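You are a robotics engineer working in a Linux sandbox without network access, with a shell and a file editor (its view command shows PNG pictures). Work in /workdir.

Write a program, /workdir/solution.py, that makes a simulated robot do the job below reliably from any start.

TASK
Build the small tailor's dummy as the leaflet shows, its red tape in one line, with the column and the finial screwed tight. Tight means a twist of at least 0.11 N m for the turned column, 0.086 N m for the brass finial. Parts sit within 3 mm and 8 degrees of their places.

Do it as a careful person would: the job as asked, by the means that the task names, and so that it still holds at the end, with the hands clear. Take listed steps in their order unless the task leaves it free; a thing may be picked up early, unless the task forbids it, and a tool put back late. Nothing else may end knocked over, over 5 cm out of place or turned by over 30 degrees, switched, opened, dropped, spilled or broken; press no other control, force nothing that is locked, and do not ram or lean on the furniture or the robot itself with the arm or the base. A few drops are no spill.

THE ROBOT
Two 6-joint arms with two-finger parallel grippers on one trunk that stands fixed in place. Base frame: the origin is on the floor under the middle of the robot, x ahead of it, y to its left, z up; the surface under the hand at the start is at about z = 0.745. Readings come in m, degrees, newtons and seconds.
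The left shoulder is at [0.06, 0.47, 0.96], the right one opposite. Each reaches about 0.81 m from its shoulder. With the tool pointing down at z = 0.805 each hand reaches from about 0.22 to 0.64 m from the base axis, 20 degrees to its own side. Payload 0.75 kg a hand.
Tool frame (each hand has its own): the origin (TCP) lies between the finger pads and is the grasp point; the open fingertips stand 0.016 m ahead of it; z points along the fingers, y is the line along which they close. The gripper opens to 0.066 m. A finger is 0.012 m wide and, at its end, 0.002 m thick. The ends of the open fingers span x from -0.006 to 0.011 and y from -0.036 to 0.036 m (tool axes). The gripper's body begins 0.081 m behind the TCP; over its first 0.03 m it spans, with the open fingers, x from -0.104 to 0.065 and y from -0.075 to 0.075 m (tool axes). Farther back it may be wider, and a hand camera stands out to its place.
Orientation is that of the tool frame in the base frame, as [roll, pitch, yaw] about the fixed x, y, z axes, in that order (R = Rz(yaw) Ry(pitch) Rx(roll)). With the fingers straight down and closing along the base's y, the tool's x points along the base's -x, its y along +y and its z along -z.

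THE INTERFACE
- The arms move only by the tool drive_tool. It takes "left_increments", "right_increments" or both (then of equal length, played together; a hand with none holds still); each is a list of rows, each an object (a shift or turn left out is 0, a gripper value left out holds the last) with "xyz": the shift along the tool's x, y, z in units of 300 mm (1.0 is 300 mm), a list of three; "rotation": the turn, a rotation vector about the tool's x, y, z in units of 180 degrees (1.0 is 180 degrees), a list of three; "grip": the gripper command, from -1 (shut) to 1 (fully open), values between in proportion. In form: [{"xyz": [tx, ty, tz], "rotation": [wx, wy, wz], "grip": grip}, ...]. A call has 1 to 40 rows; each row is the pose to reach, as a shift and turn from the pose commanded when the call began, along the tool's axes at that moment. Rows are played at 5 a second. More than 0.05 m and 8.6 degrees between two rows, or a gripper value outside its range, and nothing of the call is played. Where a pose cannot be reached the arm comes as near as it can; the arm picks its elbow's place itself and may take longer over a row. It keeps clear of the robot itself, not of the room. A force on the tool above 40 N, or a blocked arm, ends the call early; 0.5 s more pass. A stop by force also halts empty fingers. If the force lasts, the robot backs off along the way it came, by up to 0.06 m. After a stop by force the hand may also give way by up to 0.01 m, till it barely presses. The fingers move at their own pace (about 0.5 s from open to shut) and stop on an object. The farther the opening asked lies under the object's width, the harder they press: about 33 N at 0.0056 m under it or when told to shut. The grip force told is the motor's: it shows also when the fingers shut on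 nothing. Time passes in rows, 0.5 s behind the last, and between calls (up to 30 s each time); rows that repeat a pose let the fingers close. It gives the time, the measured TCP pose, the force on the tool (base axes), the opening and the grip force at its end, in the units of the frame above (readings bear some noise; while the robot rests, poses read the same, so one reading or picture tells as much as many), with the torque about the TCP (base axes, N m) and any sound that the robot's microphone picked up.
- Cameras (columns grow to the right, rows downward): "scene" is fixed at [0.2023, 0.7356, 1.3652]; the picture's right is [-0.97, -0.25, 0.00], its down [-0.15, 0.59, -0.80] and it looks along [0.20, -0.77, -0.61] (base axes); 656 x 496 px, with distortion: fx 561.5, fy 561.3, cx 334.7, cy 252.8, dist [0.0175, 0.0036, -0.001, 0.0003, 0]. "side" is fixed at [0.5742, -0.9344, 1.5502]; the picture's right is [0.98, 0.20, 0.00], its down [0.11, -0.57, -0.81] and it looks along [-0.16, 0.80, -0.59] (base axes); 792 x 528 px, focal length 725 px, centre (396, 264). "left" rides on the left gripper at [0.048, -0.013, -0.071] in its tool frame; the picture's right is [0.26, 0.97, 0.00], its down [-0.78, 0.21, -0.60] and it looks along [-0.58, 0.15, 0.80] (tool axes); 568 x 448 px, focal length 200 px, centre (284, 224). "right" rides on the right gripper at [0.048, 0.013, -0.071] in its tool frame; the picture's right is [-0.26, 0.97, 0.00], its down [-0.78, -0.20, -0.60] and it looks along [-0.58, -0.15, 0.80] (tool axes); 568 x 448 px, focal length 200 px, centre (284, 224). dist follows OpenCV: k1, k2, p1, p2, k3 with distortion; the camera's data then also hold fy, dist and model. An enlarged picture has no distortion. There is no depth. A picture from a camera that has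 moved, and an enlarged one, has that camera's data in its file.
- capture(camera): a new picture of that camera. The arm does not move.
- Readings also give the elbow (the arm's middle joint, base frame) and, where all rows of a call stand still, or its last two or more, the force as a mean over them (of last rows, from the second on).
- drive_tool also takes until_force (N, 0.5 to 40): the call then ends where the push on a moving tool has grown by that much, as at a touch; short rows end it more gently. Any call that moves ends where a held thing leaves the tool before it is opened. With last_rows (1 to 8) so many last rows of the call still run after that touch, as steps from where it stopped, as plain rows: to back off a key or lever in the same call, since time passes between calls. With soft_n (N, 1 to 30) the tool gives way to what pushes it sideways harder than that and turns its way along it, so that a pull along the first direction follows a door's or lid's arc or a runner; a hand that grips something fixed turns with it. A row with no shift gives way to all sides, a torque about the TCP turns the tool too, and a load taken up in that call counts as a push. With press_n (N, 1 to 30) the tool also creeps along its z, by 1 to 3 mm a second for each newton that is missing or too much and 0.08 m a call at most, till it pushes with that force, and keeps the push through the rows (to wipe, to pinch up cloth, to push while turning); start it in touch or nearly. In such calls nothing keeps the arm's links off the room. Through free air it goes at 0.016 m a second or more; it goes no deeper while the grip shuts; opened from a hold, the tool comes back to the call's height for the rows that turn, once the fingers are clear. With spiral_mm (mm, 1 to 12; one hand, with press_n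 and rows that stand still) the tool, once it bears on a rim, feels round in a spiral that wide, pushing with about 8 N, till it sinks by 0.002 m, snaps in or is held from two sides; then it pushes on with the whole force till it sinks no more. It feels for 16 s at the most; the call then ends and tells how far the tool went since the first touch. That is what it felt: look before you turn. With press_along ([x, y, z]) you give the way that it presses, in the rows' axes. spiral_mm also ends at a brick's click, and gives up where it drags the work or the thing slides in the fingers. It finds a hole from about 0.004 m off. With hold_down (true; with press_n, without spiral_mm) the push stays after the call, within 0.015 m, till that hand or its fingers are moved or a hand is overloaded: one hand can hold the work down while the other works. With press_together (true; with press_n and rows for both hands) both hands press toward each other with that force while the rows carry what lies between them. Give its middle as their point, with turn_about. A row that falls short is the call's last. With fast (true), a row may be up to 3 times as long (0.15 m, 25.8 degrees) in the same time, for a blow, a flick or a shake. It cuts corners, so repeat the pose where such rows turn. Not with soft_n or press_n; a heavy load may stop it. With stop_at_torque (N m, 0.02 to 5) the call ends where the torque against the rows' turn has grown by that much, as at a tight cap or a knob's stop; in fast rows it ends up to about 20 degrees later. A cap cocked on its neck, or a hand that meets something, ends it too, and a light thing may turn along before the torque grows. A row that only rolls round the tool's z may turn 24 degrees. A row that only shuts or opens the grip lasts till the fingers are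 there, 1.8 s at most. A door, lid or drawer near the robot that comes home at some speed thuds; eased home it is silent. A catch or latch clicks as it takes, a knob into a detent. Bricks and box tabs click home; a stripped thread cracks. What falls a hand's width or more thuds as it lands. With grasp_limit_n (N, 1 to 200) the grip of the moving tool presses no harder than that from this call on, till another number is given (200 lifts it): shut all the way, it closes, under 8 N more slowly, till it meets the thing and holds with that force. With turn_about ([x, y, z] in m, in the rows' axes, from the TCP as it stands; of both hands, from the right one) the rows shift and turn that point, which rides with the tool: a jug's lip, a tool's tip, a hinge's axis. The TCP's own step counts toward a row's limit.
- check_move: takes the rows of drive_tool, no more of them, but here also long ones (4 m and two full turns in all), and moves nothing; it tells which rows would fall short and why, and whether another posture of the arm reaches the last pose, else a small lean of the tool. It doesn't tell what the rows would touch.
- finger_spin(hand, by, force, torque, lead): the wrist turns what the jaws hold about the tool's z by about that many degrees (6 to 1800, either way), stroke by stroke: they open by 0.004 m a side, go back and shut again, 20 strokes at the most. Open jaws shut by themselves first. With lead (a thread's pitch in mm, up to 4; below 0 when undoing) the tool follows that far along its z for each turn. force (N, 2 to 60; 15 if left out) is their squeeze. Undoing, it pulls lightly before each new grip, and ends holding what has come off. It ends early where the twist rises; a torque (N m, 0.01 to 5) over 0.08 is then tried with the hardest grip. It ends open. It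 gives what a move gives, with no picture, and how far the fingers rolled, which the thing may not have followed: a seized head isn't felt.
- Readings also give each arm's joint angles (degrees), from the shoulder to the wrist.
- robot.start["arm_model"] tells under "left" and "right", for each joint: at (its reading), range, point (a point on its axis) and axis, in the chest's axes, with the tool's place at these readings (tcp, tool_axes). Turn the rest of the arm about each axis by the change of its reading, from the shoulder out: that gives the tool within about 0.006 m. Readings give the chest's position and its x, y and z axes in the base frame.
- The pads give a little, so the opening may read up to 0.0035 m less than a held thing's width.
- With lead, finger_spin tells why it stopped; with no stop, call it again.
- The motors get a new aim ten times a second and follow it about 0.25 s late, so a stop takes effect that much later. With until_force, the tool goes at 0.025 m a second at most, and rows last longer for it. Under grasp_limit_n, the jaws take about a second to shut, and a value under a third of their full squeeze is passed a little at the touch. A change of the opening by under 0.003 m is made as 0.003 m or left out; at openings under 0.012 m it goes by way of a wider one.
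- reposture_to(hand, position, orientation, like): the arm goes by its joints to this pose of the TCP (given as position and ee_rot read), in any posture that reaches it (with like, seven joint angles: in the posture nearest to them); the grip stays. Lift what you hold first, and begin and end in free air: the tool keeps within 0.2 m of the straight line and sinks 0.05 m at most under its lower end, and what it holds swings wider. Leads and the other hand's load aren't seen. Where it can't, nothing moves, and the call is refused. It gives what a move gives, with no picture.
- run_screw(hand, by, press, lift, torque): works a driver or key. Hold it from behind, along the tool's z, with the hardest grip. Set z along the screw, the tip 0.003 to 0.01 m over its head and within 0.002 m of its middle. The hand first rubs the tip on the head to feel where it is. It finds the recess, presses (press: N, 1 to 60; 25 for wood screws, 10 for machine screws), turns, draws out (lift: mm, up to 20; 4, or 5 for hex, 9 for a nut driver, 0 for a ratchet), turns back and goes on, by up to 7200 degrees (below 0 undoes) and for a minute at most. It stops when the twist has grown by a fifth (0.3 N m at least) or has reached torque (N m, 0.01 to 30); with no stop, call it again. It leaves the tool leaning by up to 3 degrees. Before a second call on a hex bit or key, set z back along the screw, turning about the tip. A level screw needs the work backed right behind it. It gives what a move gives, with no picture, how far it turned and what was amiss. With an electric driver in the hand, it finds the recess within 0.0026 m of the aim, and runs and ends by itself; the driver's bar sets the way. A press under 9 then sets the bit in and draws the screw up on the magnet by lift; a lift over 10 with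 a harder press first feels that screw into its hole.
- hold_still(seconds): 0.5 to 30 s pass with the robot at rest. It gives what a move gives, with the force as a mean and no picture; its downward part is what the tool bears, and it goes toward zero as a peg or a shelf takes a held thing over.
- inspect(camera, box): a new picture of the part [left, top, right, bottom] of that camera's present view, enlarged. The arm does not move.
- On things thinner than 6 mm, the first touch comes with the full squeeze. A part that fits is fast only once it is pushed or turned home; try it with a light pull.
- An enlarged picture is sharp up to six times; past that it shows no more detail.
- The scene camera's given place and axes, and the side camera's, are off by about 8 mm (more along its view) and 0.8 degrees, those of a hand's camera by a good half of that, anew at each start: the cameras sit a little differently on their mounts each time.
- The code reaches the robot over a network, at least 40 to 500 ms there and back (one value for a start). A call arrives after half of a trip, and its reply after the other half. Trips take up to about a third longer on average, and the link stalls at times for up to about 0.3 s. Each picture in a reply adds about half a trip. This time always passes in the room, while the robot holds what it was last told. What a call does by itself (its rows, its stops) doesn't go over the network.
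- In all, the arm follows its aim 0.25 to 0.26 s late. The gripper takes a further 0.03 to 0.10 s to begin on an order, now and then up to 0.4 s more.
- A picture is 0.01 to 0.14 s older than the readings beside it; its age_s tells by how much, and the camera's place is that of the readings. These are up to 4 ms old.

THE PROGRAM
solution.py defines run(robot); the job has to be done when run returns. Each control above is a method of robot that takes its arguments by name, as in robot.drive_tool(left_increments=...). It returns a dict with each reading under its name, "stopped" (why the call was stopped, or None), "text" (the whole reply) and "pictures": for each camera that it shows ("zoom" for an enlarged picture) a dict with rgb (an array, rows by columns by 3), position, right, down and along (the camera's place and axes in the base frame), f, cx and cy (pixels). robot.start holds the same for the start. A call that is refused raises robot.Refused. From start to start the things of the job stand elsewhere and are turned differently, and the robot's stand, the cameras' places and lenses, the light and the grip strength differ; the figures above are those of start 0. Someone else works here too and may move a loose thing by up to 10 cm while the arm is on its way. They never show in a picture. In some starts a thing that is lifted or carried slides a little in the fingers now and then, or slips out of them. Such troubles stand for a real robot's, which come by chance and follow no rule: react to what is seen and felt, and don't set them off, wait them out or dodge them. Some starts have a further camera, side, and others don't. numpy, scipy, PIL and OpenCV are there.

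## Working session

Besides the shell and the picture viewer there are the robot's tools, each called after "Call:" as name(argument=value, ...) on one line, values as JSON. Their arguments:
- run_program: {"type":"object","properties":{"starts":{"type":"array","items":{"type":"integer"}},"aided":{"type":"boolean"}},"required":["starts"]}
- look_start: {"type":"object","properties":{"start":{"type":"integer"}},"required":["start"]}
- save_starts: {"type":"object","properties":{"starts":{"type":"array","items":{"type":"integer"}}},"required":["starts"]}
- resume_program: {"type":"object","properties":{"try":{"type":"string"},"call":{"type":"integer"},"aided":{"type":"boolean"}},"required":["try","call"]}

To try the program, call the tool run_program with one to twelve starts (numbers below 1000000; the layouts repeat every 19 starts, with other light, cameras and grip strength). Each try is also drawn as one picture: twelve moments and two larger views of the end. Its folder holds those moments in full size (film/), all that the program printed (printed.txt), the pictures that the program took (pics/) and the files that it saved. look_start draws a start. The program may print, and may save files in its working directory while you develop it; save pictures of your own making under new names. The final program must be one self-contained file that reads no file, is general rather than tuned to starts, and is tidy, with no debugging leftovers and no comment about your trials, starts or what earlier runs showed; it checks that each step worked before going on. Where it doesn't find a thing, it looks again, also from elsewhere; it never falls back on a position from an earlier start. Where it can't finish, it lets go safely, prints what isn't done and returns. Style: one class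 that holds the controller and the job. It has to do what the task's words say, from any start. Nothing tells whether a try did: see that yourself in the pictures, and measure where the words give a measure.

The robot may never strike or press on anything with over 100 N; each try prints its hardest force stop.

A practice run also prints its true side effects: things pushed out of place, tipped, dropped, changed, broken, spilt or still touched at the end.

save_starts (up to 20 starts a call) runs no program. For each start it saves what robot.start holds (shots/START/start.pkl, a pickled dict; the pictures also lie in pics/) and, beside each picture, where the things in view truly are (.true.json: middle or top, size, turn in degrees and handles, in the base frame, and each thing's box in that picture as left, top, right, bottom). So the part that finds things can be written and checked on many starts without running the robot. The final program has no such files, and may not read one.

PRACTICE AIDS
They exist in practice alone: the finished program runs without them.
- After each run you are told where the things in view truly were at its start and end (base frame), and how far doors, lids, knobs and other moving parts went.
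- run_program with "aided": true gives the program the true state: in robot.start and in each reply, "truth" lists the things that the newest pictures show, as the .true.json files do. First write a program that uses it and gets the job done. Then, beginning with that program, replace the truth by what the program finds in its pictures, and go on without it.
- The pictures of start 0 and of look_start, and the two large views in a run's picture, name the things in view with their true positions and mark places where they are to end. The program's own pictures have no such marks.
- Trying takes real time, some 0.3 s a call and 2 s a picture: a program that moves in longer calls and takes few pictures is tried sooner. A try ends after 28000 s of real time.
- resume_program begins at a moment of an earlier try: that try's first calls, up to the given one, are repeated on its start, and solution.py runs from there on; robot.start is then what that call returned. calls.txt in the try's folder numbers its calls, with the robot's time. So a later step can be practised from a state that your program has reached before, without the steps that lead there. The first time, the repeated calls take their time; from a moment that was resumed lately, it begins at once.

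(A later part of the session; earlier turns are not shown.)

```bash
cd /workdir; cat src/b_*.py
```

```text
# ------------------------------------------------------------------------ parts

CLOTH, WOOD, LINEN, RED, BRASS, BROWN, STEEL, BLACK, GREEN, BLUE = range(10)
UNLIKE, ANYTHING = -1, -2


def shape(rings, tenon=None, hollow=False):
    """A part as a stack of elliptic rings about the dummy's axis, its tape toward -y.

    A ring is its height, half length, half width and middle in y (mm), and the
    material up to the next ring. A tenon is its half length, half width and height.
    """
    rings = np.array(rings, float)
    sizes, materials = rings[:, :4] * MM, rings[:-1, 4].astype(int)
    tenon = None if tenon is None else np.array(tenon) * MM
    top = sizes[:, 0].max()
    return SimpleNamespace(rings=sizes, materials=materials, tenon=tenon, hollow=hollow,
                           taped=LINEN in materials, radius=sizes[:, 1].max(), top=top,
                           height=top + (0 if tenon is None else tenon[2]))


def turned(rings, hollow=False):
    return shape([(z, r, r, 0, material) for z, r, material in rings], hollow=hollow)


SHAPES = {
    'foot': turned([(0, 0, BLACK), (0, 65.3, BLACK), (8.2, 66, BLACK), (10.4, 64.9, BLACK),
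                    (22.2, 17, BLACK), (22.2, 4, STEEL), (28.5, 4, STEEL), (29.8, 3.2, STEEL),
                    (29.8, 0, STEEL)]),
    'column': turned([(0, 0, BROWN), (0, 16.8, BROWN), (12.4, 16.7, BROWN), (17.8, 11, BROWN),
                      (31.8, 13.4, BROWN), (47, 10.4, BROWN), (55, 14.9, BROWN), (55, 4.5, STEEL),
                      (78.5, 4.5, STEEL), (80, 3.3, STEEL), (80, 0, STEEL)]),
    'collar': turned([(0, 5.1, BRASS), (0, 21.1, BRASS), (10, 21, BRASS), (10, 5.1, BRASS),
                      (6, 5.1, BRASS)], hollow=True),
    'hip': shape([(0, 0, 0, 0, WOOD), (0, 42.4, 26.5, 1, LINEN), (9, 43.5, 27.3, 1, LINEN),
                  (18.1, 43.6, 27.7, 1, BLACK), (21.4, 43.6, 27.6, 1, LINEN),
                  (30, 42.5, 26.9, 1, LINEN), (38, 40.3, 26.2, 1, LINEN),
                  (45, 38.5, 25, 1, WOOD), (45, 0, 0, 0, WOOD)], tenon=(12, 6.5, 10)),
    'waist': shape([(0, 0, 0, 0, WOOD), (0, 38.5, 25, 1, LINEN), (8, 36, 24.1, 0.7, LINEN),
                    (16, 32.9, 22.8, 0.3, LINEN), (21.2, 32.4, 22.3, 0.1, GREEN),
                    (24.6, 32.2, 22.2, -0.1, LINEN), (33, 32.7, 22.9, -0.7, LINEN),
                    (40, 34, 23.5, -1, WOOD), (40, 0, 0, 0, WOOD)], tenon=(12, 6.5, 10)),
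    'chest': shape([(0, 0, 0, 0, WOOD), (0, 34, 23.5, -1, LINEN), (10, 36, 24.4, -1.3, LINEN),
                    (20.2, 38.9, 27.7, -3, BLUE), (23.5, 39.4, 27.7, -3, LINEN),
                    (31, 40.1, 27.5, -2.8, LINEN), (37, 41, 27, -2, WOOD), (37, 0, 0, 0, WOOD)],
                   tenon=(12, 6.5, 10)),
    'shoulder': shape([(0, 0, 0, 0, WOOD), (0, 41, 27, -2, LINEN), (8, 43.5, 25.2, -1.2, LINEN),
                       (16, 45.6, 22.1, -0.2, LINEN), (24, 45.3, 19.1, 0.6, LINEN),
                       (28, 45, 17.7, 0.9, LINEN), (30, 42.9, 17.3, 0.8, LINEN),
                       (34, 34.5, 16.6, 0.8, LINEN), (39, 22.7, 15.8, 0.5, LINEN),
                       (43, 16.4, 15, 0, WOOD), (43, 0, 0, 0, WOOD)], tenon=(7, 4.5, 10)),
    'neck': shape([(0, 0, 0, 0, WOOD), (0, 16.5, 15, 0, LINEN), (7, 14.9, 14.4, 0, LINEN),
                   (14, 14.1, 14.1, 0, LINEN), (22, 13.9, 13.9, 0, WOOD), (22, 2.9, 2.9, 0, STEEL),
                   (36.8, 2.9, 2.9, 0, STEEL), (38, 2, 2, 0, STEEL), (38, 0, 0, 0, STEEL)]),
    'disc': turned([(0, 3.3, BROWN), (0, 15.4, BROWN), (9.5, 15.2, BROWN), (9.5, 3.3, BROWN),
                    (6, 3.3, BROWN)], hollow=True),
    'finial': turned([(0, 0, BRASS), (0, 9.1, BRASS), (4.8, 9.1, BRASS), (8, 11.9, BRASS),
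                      (17.5, 11.9, BRASS), (22, 9.6, BRASS), (26, 6.6, BRASS), (29, 1.5, BRASS),
                      (29, 0, BRASS)]),
}
ORDER = list(SHAPES)
# What each part is mounted on, and how many mm above that part's underside it sits.
SEATS = {'column': ('foot', 22.2), 'collar': ('column', 55), 'hip': ('column', 65),
         'waist': ('hip', 45), 'chest': ('waist', 40), 'shoulder': ('chest', 37),
         'neck': ('shoulder', 43), 'disc': ('neck', 22), 'finial': ('neck', 31.5)}
# The threads: how far above its seat a part rests before it is turned, and when it is tight (N m).
THREADS = {'column': SimpleNamespace(lead_in=5 * MM, pitch=1.25 * MM, tight=0.11),
           'finial': SimpleNamespace(lead_in=5.3 * MM, pitch=1.0 * MM, tight=0.086)}
# The leaflet's board, from the middle of its lower edge: it leans away along x.
BOARD = np.array([(0.134 * up, y, 0.265 * up) for up in np.linspace(0, 1, 30)
                  for y in np.linspace(-0.21, 0.21, 43)])
TAPE_HALF_WIDTH = 1.8 * MM


def middle(name):
    return np.array([0, 0, SHAPES[name].height / 2])


def extent(name):
    """The radius of a ball about a part's middle that holds it."""
    rings = SHAPES[name].rings
    return np.hypot(rings[:, 0] - SHAPES[name].height / 2, rings[:, 1]).max()


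def surface(rings, band, part, angle):
    """Points part way up a band between two rings, with the ways round and up."""
    rise = rings[band + 1] - rings[band]
    z, a, b, y = np.moveaxis(rings[band] + rise * part[..., None], -1, 0)
    dz, da, db, dy = np.moveaxis(rise, -1, 0)
    c, s = np.cos(angle), np.sin(angle)
    return (np.stack([a * c, y + b * s, z], -1),
            unit(np.stack([-(a + 1e-6) * s, (b + 1e-6) * c, 0 * z], -1)),
            unit(np.stack([da * c, dy + db * s, dz], -1)))


def facing(rings, band, part, angle, eye):
    points, around, up = surface(rings, *np.broadcast_arrays(band, part, angle))
    return np.sum(unit(np.cross(around, up)) * unit(eye - points), -1)


def skin(name, step):
    """Points all over a part, about a step apart, with their normals and materials."""
    part, rows = SHAPES[name], []
    for band, (low, high) in enumerate(zip(part.rings, part.rings[1:])):
        levels = math.ceil(np.linalg.norm((high - low)[:2]) / step)
        for level in (np.arange(levels) + 0.5) / levels:
            count = math.ceil(math.pi * (low + (high - low) * level)[1:3].sum() / step)
            rows += [(band, level, 2 * math.pi * i / count) for i in range(count)]
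    band, level, angle = np.array(rows).T
    points, around, up = surface(part.rings, band.astype(int), level, angle)
    return points, unit(np.cross(around, up)), part.materials[band.astype(int)]


def resting_poses(name, lying):
    """The ways in which a part stands or lies on the table, its middle over the origin."""
    if not lying:
        oval = SHAPES[name].tenon is not None
        return [frame(rot_z(k * math.pi / 12), (0, 0, TABLE_Z)) for k in range(12 if oval else 1)]
    points = skin(name, 4 * MM)[0]
    axes = min((rot_x(angle * DEG) for angle in range(70, 111)),
               key=lambda turn: (points.mean(0) - points).dot(turn[2]).max())
    pose = frame(axes, [*-axes[:2] @ middle(name), TABLE_Z - points.dot(axes[2]).min()])
    return [frame(rot_z(k * math.pi / 12)) @ pose for k in range(24)]


def upright(pose):
    return lean(pose) < 20 * DEG


def on_table(pose, slide, turn):
    """The deviations of a resting part that may have slid (mm) and turned (degrees)."""
    if upright(pose):
        return spread((slide, slide, 0.1), (0.2, 0.2, turn))
    return spread(np.hypot(slide * np.linalg.norm(pose[:2, :3], axis=0), 0.7), max(turn, 3))


def contains(name, points, margin=0.3 * MM):
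    part = SHAPES[name]
    rings = part.rings[1:3] if part.hollow else part.rings[1:-1]
    x, y, z = np.moveaxis(points, -1, 0)
    heights = rings[:, 0] + np.arange(len(rings)) * 1e-7
    a, b, offset = (np.interp(z, heights, rings[:, i]) for i in (1, 2, 3))
    inside = (x / (a - margin)) ** 2 + ((y - offset) / (b - margin)) ** 2 < 1
    inside &= (z > margin) & (z < part.top - margin)
    if part.tenon is not None:
        a, b, height = part.tenon + MM
        inside |= (abs(x) < a) & (abs(y) < b) & (z > part.top) & (z < part.top + height)
    return inside


def hidden_by(name, points, eye):
    """Which points a part hides from an eye, all in that part's frame."""
    radius, rays = extent(name) + 5 * MM, unit(eye - points)
    closest = np.sum((middle(name) - points) * rays, -1)
    near = np.linalg.norm(points + rays * closest[:, None] - middle(name), axis=1) < radius
    near &= (closest > -radius) & (closest < np.linalg.norm(eye - points, axis=1))
    steps = np.append(np.arange(1, 12, 1.5) * MM, np.arange(12 * MM, 2 * radius, 3 * MM))
    march = np.maximum(closest[near] - radius, 0)[:, None] + steps
    near[near] = contains(name, points[near, None] + rays[near, None] * march[..., None]).any(1)
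    return near


def part_outline(name, eye, step):
    """The edges that a part shows to an eye.

    Each row is a point, the way along the edge, the way to its inner side, and the
    materials on the inner and the outer side.
    """
    part, rows = SHAPES[name], []
    rings, materials = part.rings, part.materials

    def add(band, level, angle, upright, side, inner, outer):
        band, level, angle = np.broadcast_arrays(band, level, angle)
        points, around, up = surface(rings, band, level, angle)
        across = (np.cross(around, up) if outer == UNLIKE else around) if upright else up
        rows.append(np.column_stack([points, up if upright else around, across * side,
                                     np.tile([inner, outer], (len(points), 1))]))

    for k in range(1, len(materials)):
        count = int(np.clip(math.pi * rings[k, 1:3].sum() / step, 10, 90))
        angle = (np.arange(count) + 0.5) * 2 * math.pi / count
        below, above = facing(rings, k - 1, 1.0, angle, eye), facing(rings, k, 0.0, angle, eye)
        both = angle[(below > 0.1) & (above > 0.1)]
        before, after = rings[k] - rings[k - 1], rings[k + 1] - rings[k]
        if materials[k] != materials[k - 1]:
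            add(k, 0.0, both, False, 1, materials[k], materials[k - 1])
        if part.hollow and k == 3:
            add(k - 1, 1.0, angle[below > 0.1], False, -1, materials[k], ANYTHING)
        elif before[1] * after[0] > before[0] * after[1]:
            add(k, 0.0, angle[(below <= 0) & (above > 0)], False, 1, materials[k], UNLIKE)
            add(k - 1, 1.0, angle[(below > 0) & (above <= 0)], False, -1, materials[k - 1], UNLIKE)
    grid = np.linspace(0, 2 * math.pi, 49)
    for k, rise in enumerate(np.diff(rings, axis=0)):
        if rise[0] < 0.3 * MM:
            continue
        count = max(1, round(math.hypot(rise[0], rise[1]) / step))
        level = (np.arange(count) + 0.5) / count
        front = facing(rings, k, level[:, None], grid, eye)
        i, j = np.nonzero(front[:, :-1] * front[:, 1:] < 0)
        angle = grid[j] + grid[1] * front[i, j] / (front[i, j] - front[i, j + 1])
        add(k, level[i], angle, True, -1, materials[k], UNLIKE)
        for side in (-1, 1) if materials[k] == LINEN else ():
            angle = side * TAPE_HALF_WIDTH / (rings[k, 1] + rise[1] * level) - math.pi / 2
            seen = facing(rings, k, level, angle, eye) > 0.25
            add(k, level[seen], angle[seen], True, -side, RED, LINEN)
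    rows = np.concatenate(rows)
    rows = rows[~hidden_by(name, rows[:, :3], eye)]
    against_itself = hidden_by(name, rows[:, :3], 2 * rows[:, :3] - eye)
    return rows[~(against_itself & (rows[:, 10] == UNLIKE))]


def finger_outline(gap):
    """The edges of both fingers as the hand's own camera sees them, in the tool frame."""
    corners = np.array([[14.04, 15.41, -14], [8.78, 0.07, 16],
                        [-1.42, -0.16, 15.43], [-12.17, 2.87, -14]]) * MM + [0, gap / 2, 0]
    rows = []
    for k, (first, last, count) in enumerate([(0.1, 0.95, 16), (0.25, 0.8, 8), (0.05, 0.7, 12)]):
        along = corners[k + 1] - corners[k]
        for level, side in itertools.product(np.linspace(first, last, count), (-1, 1)):
            point = corners[k] + along * level
            vectors = np.array([point, unit(along), unit(corners.mean(0) - point)]) * [1, side, 1]
            rows.append([*vectors.ravel(), BLACK, UNLIKE])
    return np.array(rows)


# ----------------------------------------------------------------------- grasps

# Per part, in mm: the height at which the pads take it, how far the fingertips
# reach below that, and its width there across y and, for a tenon, across x.
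HOLDS = {'foot': (26.7, 3.2, 8), 'column': (55, 7, 30), 'collar': (5.7, 4.2, 42),
         'hip': (50.5, 4.2, 13, 24), 'waist': (45.5, 4.2, 13, 24), 'chest': (42.5, 4.2, 13, 24),
         'shoulder': (48.5, 4.2, 9, 14), 'neck': (15, 8, 28, 28), 'disc': (5.6, 4.1, 31),
         'finial': (13, 8, 24)}
LYING_HOLDS = {'column': [(69, 7, 9), (31, 7, 27)], 'hip': [(54.5, 5, 24)], 'waist': [(49.5, 5, 24)],
               'chest': [(46.5, 5, 24)], 'shoulder': [(52.5, 5, 14)], 'neck': [(15, 7, 28)],
               'finial': [(14, 6, 24)]}
PAD = np.array([(3 + side * (9 - z / 5), 0, z) for z in range(-14, 17, 2)
                for side in np.linspace(-1, 1, 7)]) * MM


def grasps(name, pose, tilts):
    """Ways to take a resting part with the jaws level, each as a tool pose in its frame."""
    if upright(pose):
        height, depth, *widths = np.array(HOLDS[name]) * MM
        yaws = heading(pose[:, 0]) + np.arange(16) * math.pi / 8
        holds = [(yaw, height, depth, widths[k // 4 % len(widths)]) for k, yaw in enumerate(yaws)
                 if k % 4 == 0 or not SHAPES[name].taped]
    else:
        holds = [(heading(pose[:, 2]) + k * math.pi, *np.array(hold) * MM)
                 for hold in LYING_HOLDS.get(name, []) for k in (0, 1)]
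    for tilt, (yaw, height, depth, width) in itertools.product(tilts, holds):
        axes = rot_z(yaw) @ rot_y(tilt * DEG) @ DOWN
        pad = PAD @ axes.T
        lowest = pad[:, 2].min()
        touch = np.append(pad[pad[:, 2] < lowest + 2 * depth, :2].mean(0), lowest + depth)
        if name in THREADS and tilt == 0:
            touch[:2] = 0
        tool = inverse(pose) @ frame(axes, apply(pose, [0, 0, height]) - touch)
        if upright(pose) or not contains(name, apply(tool, PAD + [0, width / 2 + 2 * MM, 0])).any():
            yield SimpleNamespace(tool=tool, width=width, tilt=tilt, opening=width + 0.018)


# --------------------------------------------------------------------- pictures

# Per material: the colour under the light that shows the cloth in its own, and
# the spread of redness, blueness and brightness.
COLOURS = np.array([
    (92, 108, 90, 0.04, 0.035, 0.36), (215, 172, 105, 0.06, 0.09, 0.25),
    (175, 168, 142, 0.035, 0.06, 0.45), (130, 22, 20, 0.35, 0.25, 0.4),
    (165, 135, 42, 0.07, 0.22, 0.5), (68, 42, 28, 0.14, 0.1, 0.45),
    (175, 175, 170, 0.04, 0.05, 0.45), (30, 29, 28, 0.045, 0.065, 0.55),
    (25, 90, 35, 0.25, 0.25, 0.4), (28, 45, 130, 0.2, 0.3, 0.4)], np.float32)


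def colour_features(rgb):
    red, green, blue = np.moveaxis(np.log(np.maximum(rgb, 0) + 12), -1, 0)
    return np.stack([red - green, blue - green, green], -1)


def material_odds(rgb):
    """For every pixel the probability of each material; brass in a glare looks like wood."""
    offsets = (colour_features(rgb)[..., None, :] - colour_features(COLOURS[:, :3])) / COLOURS[:, 3:]
    density = (1 + np.sum(offsets ** 2, -1) / 6) ** -4.5 / COLOURS[:, 3:].prod(1)
    odds = density / (density.sum(-1, keepdims=True) + 0.05)
    odds[..., BRASS] += odds[..., WOOD]
    return odds


def picture_pose(picture):
    axes = np.column_stack([picture['right'], picture['down'], picture['along']])
    return frame(Rotation.from_matrix(axes).as_matrix(), picture['position'])


def picture_lens(picture):
    return np.array([picture['f'], picture['cx'] - 0.5, picture['cy'] - 0.5])


def project(lens, points):
    return points[..., :2] / np.maximum(points[..., 2:], 1e-3) * lens[0] + lens[1:]


def on_plane(lens, camera, pixels, height):
    """Where the rays of pixels meet a level plane; far off if they never do."""
    flat = (np.asarray(pixels) - lens[1:]) / lens[0]
    rays = np.concatenate([flat, np.ones_like(flat[..., :1])], -1) @ camera[:3, :3].T
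    return camera[:3, 3] + rays * (height - camera[2, 3]) / np.minimum(rays[..., 2:], -1e-3)


def white_balance(picture):
    """Gains that give the table's cloth its own colour."""
    rows, columns = np.mgrid[2:picture['rgb'].shape[0]:4, 2:picture['rgb'].shape[1]:4]
    x, y, _ = on_plane(picture_lens(picture), picture_pose(picture),
                       np.stack([columns, rows], -1), TABLE_Z).transpose(2, 0, 1)
    on_table = (x > 0.28) & (x < 0.58) & (y > -0.35) & (y < 0.6)
    colours = picture['rgb'][rows, columns][on_table].astype(np.float32)
    colours = colours[(colours[:, 1] > 55) & (colours[:, 1] < 165)]
    return COLOURS[CLOTH, :3] / np.median(colours, 0) if len(colours) > 50 else np.ones(3, np.float32)


def edge_pixels(view, pose, outline):
    """The pixels of an outline and the normals there that point to the inner side."""
    points = apply(pose, outline[:, :3])
    pixels = project(view.lens, points)
    along, inward = (project(view.lens, points + outline[:, i:i + 3] @ pose[:3, :3].T * 1e-4) - pixels
                     for i in (3, 6))
    normals = unit(along[:, ::-1] * [-1, 1])
    return pixels, normals * np.sign(np.sum(normals * inward, 1, keepdims=True))


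def in_picture(view, pixels, margin=1):
    return np.all((pixels > margin) & (pixels < np.array(view.image.shape[1::-1]) - 1 - margin), -1)


def slide_outline(view, pose, outline, reach):
    """Turns a pose about the camera, by up to so many pixels, to where its outline fits best."""
    odds = material_odds(cv2.resize(view.image, None, fx=1 / 3, fy=1 / 3,
                                    interpolation=cv2.INTER_AREA))
    outline = outline[outline[:, 10] == UNLIKE]
    pixels, normals = edge_pixels(view, pose, outline)
    steps = int(reach / 3) + 1
    pad = ((2 * steps + 3,) * 2,) * 2
    maps = {int(material): (np.pad(odds[..., int(material)], pad),
                            np.pad(1 - odds[..., int(material)], pad))
            for material in set(outline[:, 9])}
    score = np.zeros((2 * steps + 1,) * 2, np.float32)
    nearness = np.exp(-np.linspace(-0.6, 0.6, len(score)) ** 2)
    usable = in_picture(view, pixels, -3 * steps)
    for pixel, normal, material in zip(pixels[usable], normals[usable], outline[usable, 9]):
        sides = np.round((pixel + [4 * normal, -4 * normal] - 1) / 3).astype(int) + steps + 3
        inner, outer = (chart[v:v + len(score), u:u + len(score)]
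                        for chart, (u, v) in zip(maps[int(material)], sides))
        score += inner * outer
    score = cv2.GaussianBlur(score, (0, 0), 0.8) * np.outer(nearness, nearness)
    best = np.unravel_index(np.argmax(score), score.shape)
    centre = apply(pose, outline[:, :3].mean(0))
    moved = centre + np.append((np.array(best[::-1]) - steps) * 3 * centre[2] / view.lens[0], 0)
    return from_vector([0, 0, 0, *np.cross(unit(centre), unit(moved))]) @ pose


def find_edges(view, outline, pixels, normals, reach):
    """Looks along each normal for a step between the right materials."""
    steps = np.arange(-reach - 5, reach + 6, dtype=np.float32)
    lines = (pixels[:, None] + normals[:, None] * steps[:, None]).astype(np.float32)
    colours = cv2.remap(view.image, lines[..., 0], lines[..., 1], cv2.INTER_LINEAR)
    odds, index, visible = material_odds(colours), np.arange(len(outline)), in_picture(view, lines)
    inner = odds[index, :, outline[:, 9].astype(int)]
    outer = np.select([outline[:, 10:] == UNLIKE, outline[:, 10:] == ANYTHING], [1 - inner, 1],
                      odds[index, :, outline[:, 10].astype(int)])
    slope = np.pad(np.linalg.norm(colours[:, 2:] - colours[:, :-2], axis=-1), ((0, 0), (1, 1)))

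    def at(values, *offsets):
        return np.max([values[:, 5 + offset:len(steps) - 5 + offset] for offset in offsets], 0)

    score = at(inner, 2, 3, 5) * at(outer, -2, -3, -5)
    score *= np.clip(at(slope, 0) / 15, 0, 1) * (at(visible, 3) & at(visible, -3))
    score *= at(slope, 0) >= at(slope, -2, -1, 1, 2)
    best = np.argmax(score * np.exp(-(steps[5:-5] / reach) ** 2), 1)
    before, peak, after = (slope[index, best + k] for k in (4, 5, 6))
    fraction = np.clip((before - after) / (2 * (before - 2 * peak + after) - 1e-9), -0.5, 0.5)
    covered = (odds[index, best + 2, BLACK] > 0.5) & (outline[:, 10] == UNLIKE)
    return pixels + normals * (steps[best + 5] + fraction)[:, None], score[index, best] > 0.4, covered


def fit_outline(view, outline_at, expected, covariance, reach):
    """Fits a pose in the camera's frame to the picture, or gives None.

    The result holds the pose, the curvature and slope of the picture's cost there,
    and how many edge points, and what share of them, were found where they belong.
    """
    pose, prior = expected, np.linalg.inv(covariance)
    outline = outline_at(pose)
    if np.sum(outline[:, 10] == UNLIKE) < 8:
        return None
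    if reach > 12:
        pose = slide_outline(view, pose, outline, reach)
    for span in (14, 8, 5, 3, 3) if reach > 7 else (7, 4, 3):
        outline = outline_at(pose)
        if len(outline) < 8:
            return None
        pixels, normals = edge_pixels(view, pose, outline)
        targets, found, covered = find_edges(view, outline, pixels, normals, span)
        found &= ~covered | (span <= 5)
        if found.sum() < 8:
            return None
        for scale in np.maximum(span / np.array([2.5, 4, 5.5, 7]), 0.6):
            points = apply(pose, outline[:, :3])
            misses = np.sum(normals * (project(view.lens, points) - targets), 1)
            slopes = np.column_stack([normals, -np.sum(normals * points[:, :2], 1) / points[:, 2]])
            slopes = slopes * (view.lens[0] / points[:, 2:]) @ pose[:3, :3]
            jacobian = np.hstack([slopes, np.cross(outline[:, :3], slopes)])
            weighted = jacobian.T * found / (1 + (misses / scale) ** 2) ** 2 / (2 * scale) ** 2
            curvature, slope = weighted @ jacobian, weighted @ misses
            step = -np.linalg.solve(curvature + prior, slope + prior @ between(expected, pose))
            pose = pose @ from_vector(step)
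    good = found & (abs(misses) < 1.5)
    due = good | in_picture(view, pixels) & (outline[:, 9] != STEEL)
    return SimpleNamespace(pose=pose, curvature=curvature, slope=slope + curvature @ step,
                           count=good.sum(), share=good.sum() / max(due.sum(), 1),
                           outline=outline, good=good, pixels=pixels)


def odds_at(view, pixels, materials):
    """The probabilities of materials at some pixels; none outside the picture."""
    if view.odds is None:
        view.odds = material_odds(view.image)
    u, v = np.moveaxis(np.clip(pixels + 0.5, 0, np.array(view.image.shape[1::-1]) - 1).astype(int), -1, 0)
    return view.odds[v, u, materials] * in_picture(view, pixels, 0)


def likeness(view, camera, name, pose, shifts):
    """For each shift of a pose, how much the picture looks like the part there, on the cloth."""
    points, normals, materials = skin(name, extent(name) / 5)
    points = apply(inverse(camera), apply(pose, points) + shifts[:, None])
    pixels = project(view.lens, points)
    front = -np.sum(unit(points) * (normals @ pose[:3, :3].T @ camera[:3, :3]), -1)
    front *= front > 0.25
    inside = np.sum(front * odds_at(view, pixels, materials), 1) / (front.sum(1) + 1e-9)
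    angles = np.arange(16) * math.pi / 8
    ways = np.column_stack([np.cos(angles), np.sin(angles)])
    rim = np.take_along_axis(pixels, np.argmax(pixels @ ways.T, 1)[..., None], 1)
    rim += ways * (2 + 0.15 * extent(name) * view.lens[0] / np.maximum(points[:, :1, 2:], 0.02))
    return inside * np.sqrt(odds_at(view, rim, CLOTH).mean(1))


def sightings(view, camera, name, lying, places, hidden):
    """The most likely resting poses of a part at some places, well apart and the best first."""
    poses, found = resting_poses(name, lying), []
    cross = 0.4 * extent(name) * np.array([[0, 0, 0], [1, 0, 0], [-1, 0, 0], [0, 1, 0], [0, -1, 0]])
    points = apply(inverse(camera), apply(poses[0], middle(name)) + places[:, None] + cross)
    pixels = project(view.lens, points)
    alike = sum(odds_at(view, pixels, kind) for kind in set(SHAPES[name].materials)).mean(1) > 0.35
    places = places[alike][~hidden(points[alike, 0])]
    if len(places):
        scores = np.array([likeness(view, camera, name, pose, places) for pose in poses])
        while len(found) < 5 and scores.max() > 0.25:
            turn, place = np.unravel_index(np.argmax(scores), scores.shape)
            found.append(shift(*places[place]) @ poses[turn])
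            scores[:, np.linalg.norm(places - places[place], axis=1) < extent(name)] = 0
    return found


def leaflet_votes(view, camera, stands):
    """For some places and turns of the leaflet, how well paper and cloth lie where they should."""
    edge = np.linspace(-0.2, 0.2, 9)
    paper = [(0.004, y, 0.008) for y in edge] + [(z / 2, y, z) for y in (-0.2, 0.2) for z in (0.03, 0.06)]
    cloth = [(-0.008, y, 0) for y in edge] + [(x, y, 0) for y in (-0.22, 0.22) for x in (-0.005, 0.005)]
    points = np.array(paper + cloth) @ stands[:, :3, :3].transpose(0, 2, 1) + stands[:, None, :3, 3]
    pixels = project(view.lens, apply(inverse(camera), points))
    white = odds_at(view, pixels, STEEL) + odds_at(view, pixels, LINEN)
    return (white - odds_at(view, pixels, CLOTH)) @ np.repeat([1, -1], [len(paper), len(cloth)])


def tape_votes(view, name, pose, turns, hidden):
    """For turns of a part about its axis, how much red rather than linen lies where its tape is."""
    part = SHAPES[name]
    low, high = part.rings[1, 0], part.top
    heights = low + (high - low) * np.linspace(0.1, 0.9, 9)
    band = np.searchsorted(part.rings[:, 0], heights) - 1
    level = (heights - part.rings[band, 0]) / np.diff(part.rings[:, 0])[band]
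    across = np.linspace(-1, 1, 5 if part.tenon is None else 15) * (0.1 if part.tenon is None else 0.2)
    grid = np.broadcast_arrays(band[:, None], level[:, None], turns[:, None, None] + across - math.pi / 2)
    points = apply(pose, surface(part.rings, *grid)[0])
    pixels = project(view.lens, points)
    seen = (facing(part.rings, *grid, inverse(pose)[:3, 3]) > 0.25).all(-1)
    seen &= ~hidden(points[:, :, len(across) // 2].reshape(-1, 3)).reshape(seen.shape)
    red, linen = odds_at(view, pixels, RED), odds_at(view, pixels, LINEN)
    return np.sum(seen * (np.minimum(red.sum(-1) / 3, 1) - linen.min(-1)), 1)
```

```bash
cd /workdir; cat src/c_*.py
```

```text
# -------------------------------------------------------------------- the robot

BACK_OFF, LIFT = 0.055, 0.03
TILTS = (0, 15, -15, 30, -30, 42, -42, 54, -54)
FLEX = spread(0.5, 0.1)
TABLE = np.mgrid[0.17:0.76:0.005, -0.5:0.75:0.005, 0:1].reshape(3, -1).T
# Where the hands' cameras are pointed in turn to see the whole table.
SURVEY = [('left', 0.42, 0.18), ('left', 0.55, 0.42), ('left', 0.3, 0.55),
          ('right', 0.36, 0.08), ('right', 0.55, -0.05), ('right', 0.36, -0.3)]
# How far tightening the finial turns the neck on its tenon.
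NECK_PLAY = 3.5 * DEG
# How far the wrist rolls to either side in screwing.
STROKE = 145 * DEG
BUILDER, HELPER = 'left', 'right'


class Trouble(Exception):
    """A step did not work."""


class DummyBuilder:
    """Knows where everything is, moves the arms and does the job."""

    def __init__(self, robot):
        self.robot, self.reply = robot, robot.start
        pictures = robot.start['pictures']
        self.fixed_cameras = [camera for camera in ('scene', 'side') if camera in pictures]
        self.lens = {camera: picture_lens(p) for camera, p in pictures.items()}
        self.size = {camera: np.array(p['rgb'].shape[1::-1]) for camera, p in pictures.items()}
        self.gains = {camera: white_balance(p) for camera, p in pictures.items()}
        self.cloud = {name: skin(name, 5 * MM)[0] for name in SHAPES}
        self.leaflet = np.mgrid[0.55:0.56, -0.2:0.56:0.01, TABLE_Z:1.02:0.01].reshape(3, -1).T
        self.tape, self.built, self.site, self.taken_from = {}, [], None, None
        self.surveyed = False

        # Every frame hangs on a parent and has six error states; an arm has nine more.
        frames = [*SIDE, *(camera + ' camera' for camera in pictures), *SHAPES]
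        self.slot = {name: np.arange(6 * i, 6 * i + 6) for i, name in enumerate(frames)}
        for i, hand in enumerate(SIDE):
            self.slot[hand + ' arm'] = 6 * len(frames) + np.arange(9 * i, 9 * i + 9)
        self.state = np.zeros(6 * len(frames) + 18)
        self.covariance = np.zeros((len(self.state),) * 2)
        self.parent, self.offset = {}, {}
        self.joints, self.command, self.extra_lag = {}, {}, {}
        for hand in SIDE:
            self.attach(hand, None, self.tool_reading(hand), FLEX)
            self.loosen(hand + ' arm', np.append(np.array([1.2, 0.6, 0.6, 2.5, 2.5, 2.5]) * DEG,
                                                 [4.5 * MM] * 3))
            self.attach(hand + ' camera', hand,
                        inverse(self.offset[hand]) @ picture_pose(pictures[hand]),
                        spread((4, 4, 7), 0.45))
            self.joints[hand] = solve_arm(hand, self.offset[hand])
            self.command[hand] = None
            self.extra_lag[hand] = np.zeros((2, 6))
        for camera in self.fixed_cameras:
            self.attach(camera + ' camera', None, picture_pose(pictures[camera]),
                        spread((7, 7, 12), 0.7))

    # ---- the filter

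    def attach(self, name, parent, offset, deviations):
        """Starts a frame's estimate afresh, at an offset from its parent."""
        slot = self.slot[name]
        self.parent[name], self.offset[name] = parent, offset
        self.state[slot] = self.covariance[slot] = self.covariance[:, slot] = 0
        self.loosen(name, deviations)

    def hand_over(self, name, parent, deviations):
        self.attach(name, parent, inverse(self.pose(parent)) @ self.pose(name), deviations)

    def loosen(self, name, deviations):
        self.covariance[self.slot[name], self.slot[name]] += deviations ** 2

    def redefine(self, name, change):
        """Moves a frame within its body and keeps what is known about it."""
        slot, axes = self.slot[name], np.kron(np.eye(2), change[:3, :3].T)
        self.offset[name] = self.offset[name] @ from_vector(self.state[slot]) @ change
        self.state[slot] = 0
        self.covariance[slot] = axes @ self.covariance[slot]
        self.covariance[:, slot] = self.covariance[:, slot] @ axes.T

    def forget(self, name):
        """Gives up a part's place, and those of the parts that were built on it."""
        lost = self.built[self.built.index(name):] if name in self.built else []
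        self.built = [part for part in self.built if part not in lost]
        for part in [part for part in self.parts() if {name, *lost} & set(self.chain(part))]:
            del self.parent[part]

    def chain(self, name):
        return [] if name is None else [name, *self.chain(self.parent[name])]

    def parts(self):
        return [name for name in SHAPES if name in self.parent]

    def pose(self, name, state=None):
        """The best estimate of a frame in the base frame."""
        if name is None:
            return np.eye(4)
        state = self.state if state is None else state
        pose = self.offset[name] @ from_vector(state[self.slot[name]])
        if name not in SIDE:
            return self.pose(self.parent[name], state) @ pose
        errors, joints = state[self.slot[name + ' arm']], self.joints[name]
        return (shift(*errors[6:]) @ forward(name, joints + errors[:6])
                @ inverse(forward(name, joints)) @ pose)

    def relative(self, observer, name, state=None):
        """A frame's pose from another frame, and how it changes with the states."""
        state = self.state if state is None else state
        frames = set(self.chain(observer)) ^ set(self.chain(name))
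        frames |= {hand + ' arm' for hand in frames & set(SIDE)}
        pose = inverse(self.pose(observer, state)) @ self.pose(name, state)
        jacobian = np.zeros((6, len(state)))
        for index in itertools.chain(*(self.slot[key] for key in frames)):
            nudged = state.copy()
            nudged[index] += 1e-4
            change = inverse(self.pose(observer, nudged) @ pose) @ self.pose(name, nudged)
            jacobian[:, index] = np.append(change[:3, 3], change[[2, 0, 1], [1, 2, 0]]) * 1e4
        return pose, jacobian

    def doubt(self, observer, name):
        """The standard deviations of a frame's pose as seen from another."""
        jacobian = self.relative(observer, name)[1]
        return np.sqrt(np.diag(jacobian @ self.covariance @ jacobian.T))

    def fuse(self, observer, name, fit, floor):
        """Takes in a fitted outline, trusting it no further than the floor's covariance."""
        limit = np.linalg.inv(floor)
        damping = limit @ np.linalg.inv(fit.curvature + limit)
        curvature, slope = damping @ fit.curvature, damping @ fit.slope
        change = np.zeros_like(self.state)
        for _ in range(2):
            pose, jacobian = self.relative(observer, name, self.state + change)
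            cross = self.covariance @ jacobian.T
            gain = cross @ np.linalg.inv(np.eye(6) + curvature @ jacobian @ cross)
            change = -gain @ (curvature @ (between(fit.pose, pose) - jacobian @ change) + slope)
        self.state += change
        self.covariance -= gain @ curvature @ cross.T
        self.covariance = (self.covariance + self.covariance.T) / 2

    def tool_reading(self, hand):
        turn = Rotation.from_euler('xyz', self.reply[hand + '_ee_rot'], degrees=True)
        return frame(turn.as_matrix(), self.reply[hand + '_position'])

    def tool_moved(self, hand, reading):
        """Takes a new reading of a tool; what was known of the arm's flex fades with the way."""
        way, slot = between(self.offset[hand], reading), self.slot[hand]
        kept = math.exp(-np.linalg.norm(way[:3]) / 0.25 - np.linalg.norm(way[3:]) / 0.8)
        self.state[slot] *= kept
        self.covariance[slot] *= kept
        self.covariance[:, slot] *= kept
        self.loosen(hand, FLEX * math.sqrt(1 - kept ** 2))
        self.offset[hand], self.joints[hand] = reading, solve_arm(hand, reading)

    def call(self, control, **arguments):
        """Uses a control that moves or waits, and takes in its readings."""
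        try:
            self.reply = getattr(self.robot, control)(**arguments)
        except self.robot.Refused as refusal:
            raise Trouble(f'{control} was refused: {refusal}') from refusal
        for hand in SIDE:
            self.tool_moved(hand, self.tool_reading(hand))
        return self.reply

    def gap(self, hand):
        return self.reply[hand + '_finger_gap']

    # ---- looking

    def view(self, camera, box=None):
        """A new picture, whole or of a box, with its colours evened out."""
        box = (0, 0, *self.size[camera]) if box is None else box
        picture = self.robot.inspect(camera=camera, box=[int(v) for v in box])['pictures']['zoom']
        if camera in SIDE:
            self.tool_moved(camera, picture_pose(picture) @ inverse(self.offset[camera + ' camera']))
        image = cv2.GaussianBlur(picture['rgb'].astype(np.float32), (0, 0), 0.7) * self.gains[camera]
        return SimpleNamespace(camera=camera, eye=camera + ' camera', image=image,
                               lens=picture_lens(picture), odds=None)

    def close_up(self, camera, points, margin):
        """An enlarged picture of points with a margin round them, or None if out of sight."""
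        local, size = apply(inverse(self.pose(camera + ' camera')), points), self.size[camera]
        pixels = project(self.lens[camera], local)
        seen = (local[:, 2] > 0.02) & np.all((pixels > 0) & (pixels < size), 1)
        if seen.mean() < 0.4:
            return None
        low, high = pixels[seen].min(0), pixels[seen].max(0)
        scale = self.lens[camera][0] / local[seen, 2].mean()
        room = (high - low) * 1.5 + 2 * margin * scale
        span = size * min(max(*room / size, 1 / 6, scale * MM / 6), 1)
        corner = np.clip((low + high - span) / 2, 0, size - span)
        return self.view(camera, (*corner, *(corner + span)))

    def hider(self, eye, name=None):
        """A function that tells which points, in a camera's frame, the robot or other parts hide."""
        camera = self.pose(eye)
        others = {other: inverse(self.pose(other)) @ camera for other in self.parts() if other != name}
        arms = [self.true_arm(hand, self.joints[hand], self.gap(hand)) for hand in SIDE]

        def hidden(points):
            mask = behind_deck(apply(camera, points), camera[:3, 3])
            for _, centres, radii in arms:
                mask |= behind_balls(apply(camera, points), camera[:3, 3], centres, 0.8 * radii)
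            for other, pose in others.items():
                mask |= hidden_by(other, apply(pose, points), pose[:3, 3])
            return mask
        return hidden

    def in_sight(self, camera, name):
        """The share of a part that a camera should see."""
        eye = camera + ' camera'
        points = apply(inverse(self.pose(eye)) @ self.pose(name), self.cloud[name][::3])
        pixels = project(self.lens[camera], points)
        shown = np.all((pixels > 0) & (pixels < self.size[camera]), 1)
        return np.mean(shown & ~self.hider(eye, name)(points))

    def outline_function(self, view, name):
        """Gives for a pose in the camera's frame the edges that should be in sight."""
        if name in SIDE:
            return lambda pose: finger_outline(self.gap(name))
        hidden = self.hider(view.eye, name)
        alike = {other: inverse(self.pose(other)) @ self.pose(view.eye) for other in self.parts()
                 if other != name and SHAPES[name].taped and SHAPES[other].taped}

        def outline_at(pose):
            eye = inverse(pose)[:3, 3]
            outline = part_outline(name, eye, max(7 * np.linalg.norm(eye) / view.lens[0], MM))
            points = apply(pose, outline[:, :3])
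            unseen = hidden(points) | (outline[:, 9] == RED) & (not self.tape_known(name))
            for other, camera in alike.items():
                local = apply(camera, points)
                in_front = hidden_by(other, local, 2 * local - camera[:3, 3])
                unseen |= contains(other, local, -1.5 * MM) | in_front & (outline[:, 10] == UNLIKE)
            return outline[~unseen]
        return outline_at

    def fit(self, view, name, within=None):
        """Fits a part, or a hand's fingers, near where it is expected; None if it isn't there."""
        expected, jacobian = self.relative(view.eye, name)
        centre = np.zeros(3) if name in SIDE else middle(name)
        ray = apply(expected, centre)
        distance, along = np.linalg.norm(ray), unit(ray) @ expected[:3, :3]
        pivot = np.eye(6)
        pivot[:3, 3:] = np.cross(centre, np.eye(3)).T
        floor = np.diag(spread(0.12 + 0.25 * distance / view.lens[0] / MM, 0.8) ** 2)
        floor[:3, :3] += np.outer(along, along) * (0.015 * distance) ** 2
        floor = pivot @ floor @ pivot.T
        covariance = jacobian @ self.covariance @ jacobian.T
        across = np.eye(3) - np.outer(along, along)
        sideways = math.sqrt(np.linalg.eigvalsh(across @ covariance[:3, :3] @ across)[-1])
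        reach = min((within or 3.5 * sideways) * view.lens[0] / ray[2] + 2, 150)
        depths = (0, -0.005, 0.005, -0.01, 0.01, -0.015, 0.015) if name in SIDE else (0,)
        outline_at = self.outline_function(view, name)
        fits = [fit_outline(view, outline_at, shift(z=depth) @ expected, covariance + floor, reach)
                for depth in depths]
        fit = max(filter(None, fits), key=lambda fit: fit.count, default=None)
        if fit is not None:
            miss = between(expected, fit.pose)
            fit.surprise, fit.floor = miss @ np.linalg.solve(covariance + floor, miss), floor
        return fit

    def measure(self, view, name, within=None, share=0.55):
        fit = self.fit(view, name, within)
        if fit is None or fit.count < 22 or fit.share < share or fit.surprise > 30:
            return False
        self.fuse(view.eye, name, fit, fit.floor)
        if name in self.tape:
            self.read_tape(view, name, fit.pose)
        return True

    def tape_known(self, name):
        if name not in self.tape:
            return True
        votes = self.tape[name]
        aside = abs(wrap(np.linspace(0, 2 * math.pi, len(votes), endpoint=False))) > 20 * DEG
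        return votes[0] > votes[aside].max() + 3

    def read_tape(self, view, name, pose):
        """Adds what a picture shows of a part's tape, and turns its frame to agree."""
        known, votes = self.tape_known(name), self.tape[name]
        turns = np.linspace(0, 2 * math.pi, len(votes), endpoint=False)
        votes += tape_votes(view, name, pose, turns, self.hider(view.eye, name))
        nearness = np.exp(-(wrap(turns - turns[:, None]) / 0.15) ** 2)
        best = np.argmax(nearness @ votes)
        if votes[best] < votes[0] + 0.5 or known and nearness[0, best] > 0.01:
            return
        centre = shift(y=SHAPES[name].rings[1:-1, 3].mean())
        self.redefine(name, centre @ frame(rot_z(turns[best])) @ inverse(centre))
        self.loosen(name, spread((0.5, 1, 0), (0, 0, 4)))
        self.tape[name] = np.roll(votes, -best)

    def look(self, name, cameras):
        """Measures a part with each of these cameras; gives those that saw it."""
        saw = []
        for camera in [camera for camera in cameras if self.in_sight(camera, name) > 0.15]:
            margin = 3 * self.doubt(camera + ' camera', name)[:3].max() + 3 * MM
            view = self.close_up(camera, apply(self.pose(name), self.cloud[name]), margin)
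            if view is not None and self.measure(view, name):
                saw.append(camera)
        return saw

    def gauge_camera(self, hand):
        """Looks at a hand's fingers as long as it is unclear where its camera sits."""
        if self.doubt(hand + ' camera', hand)[:3].max() > 0.9 * MM:
            size = self.size[hand]
            self.measure(self.view(hand, (*size / 4, *size * 3 / 4)), hand, share=0.75)
```

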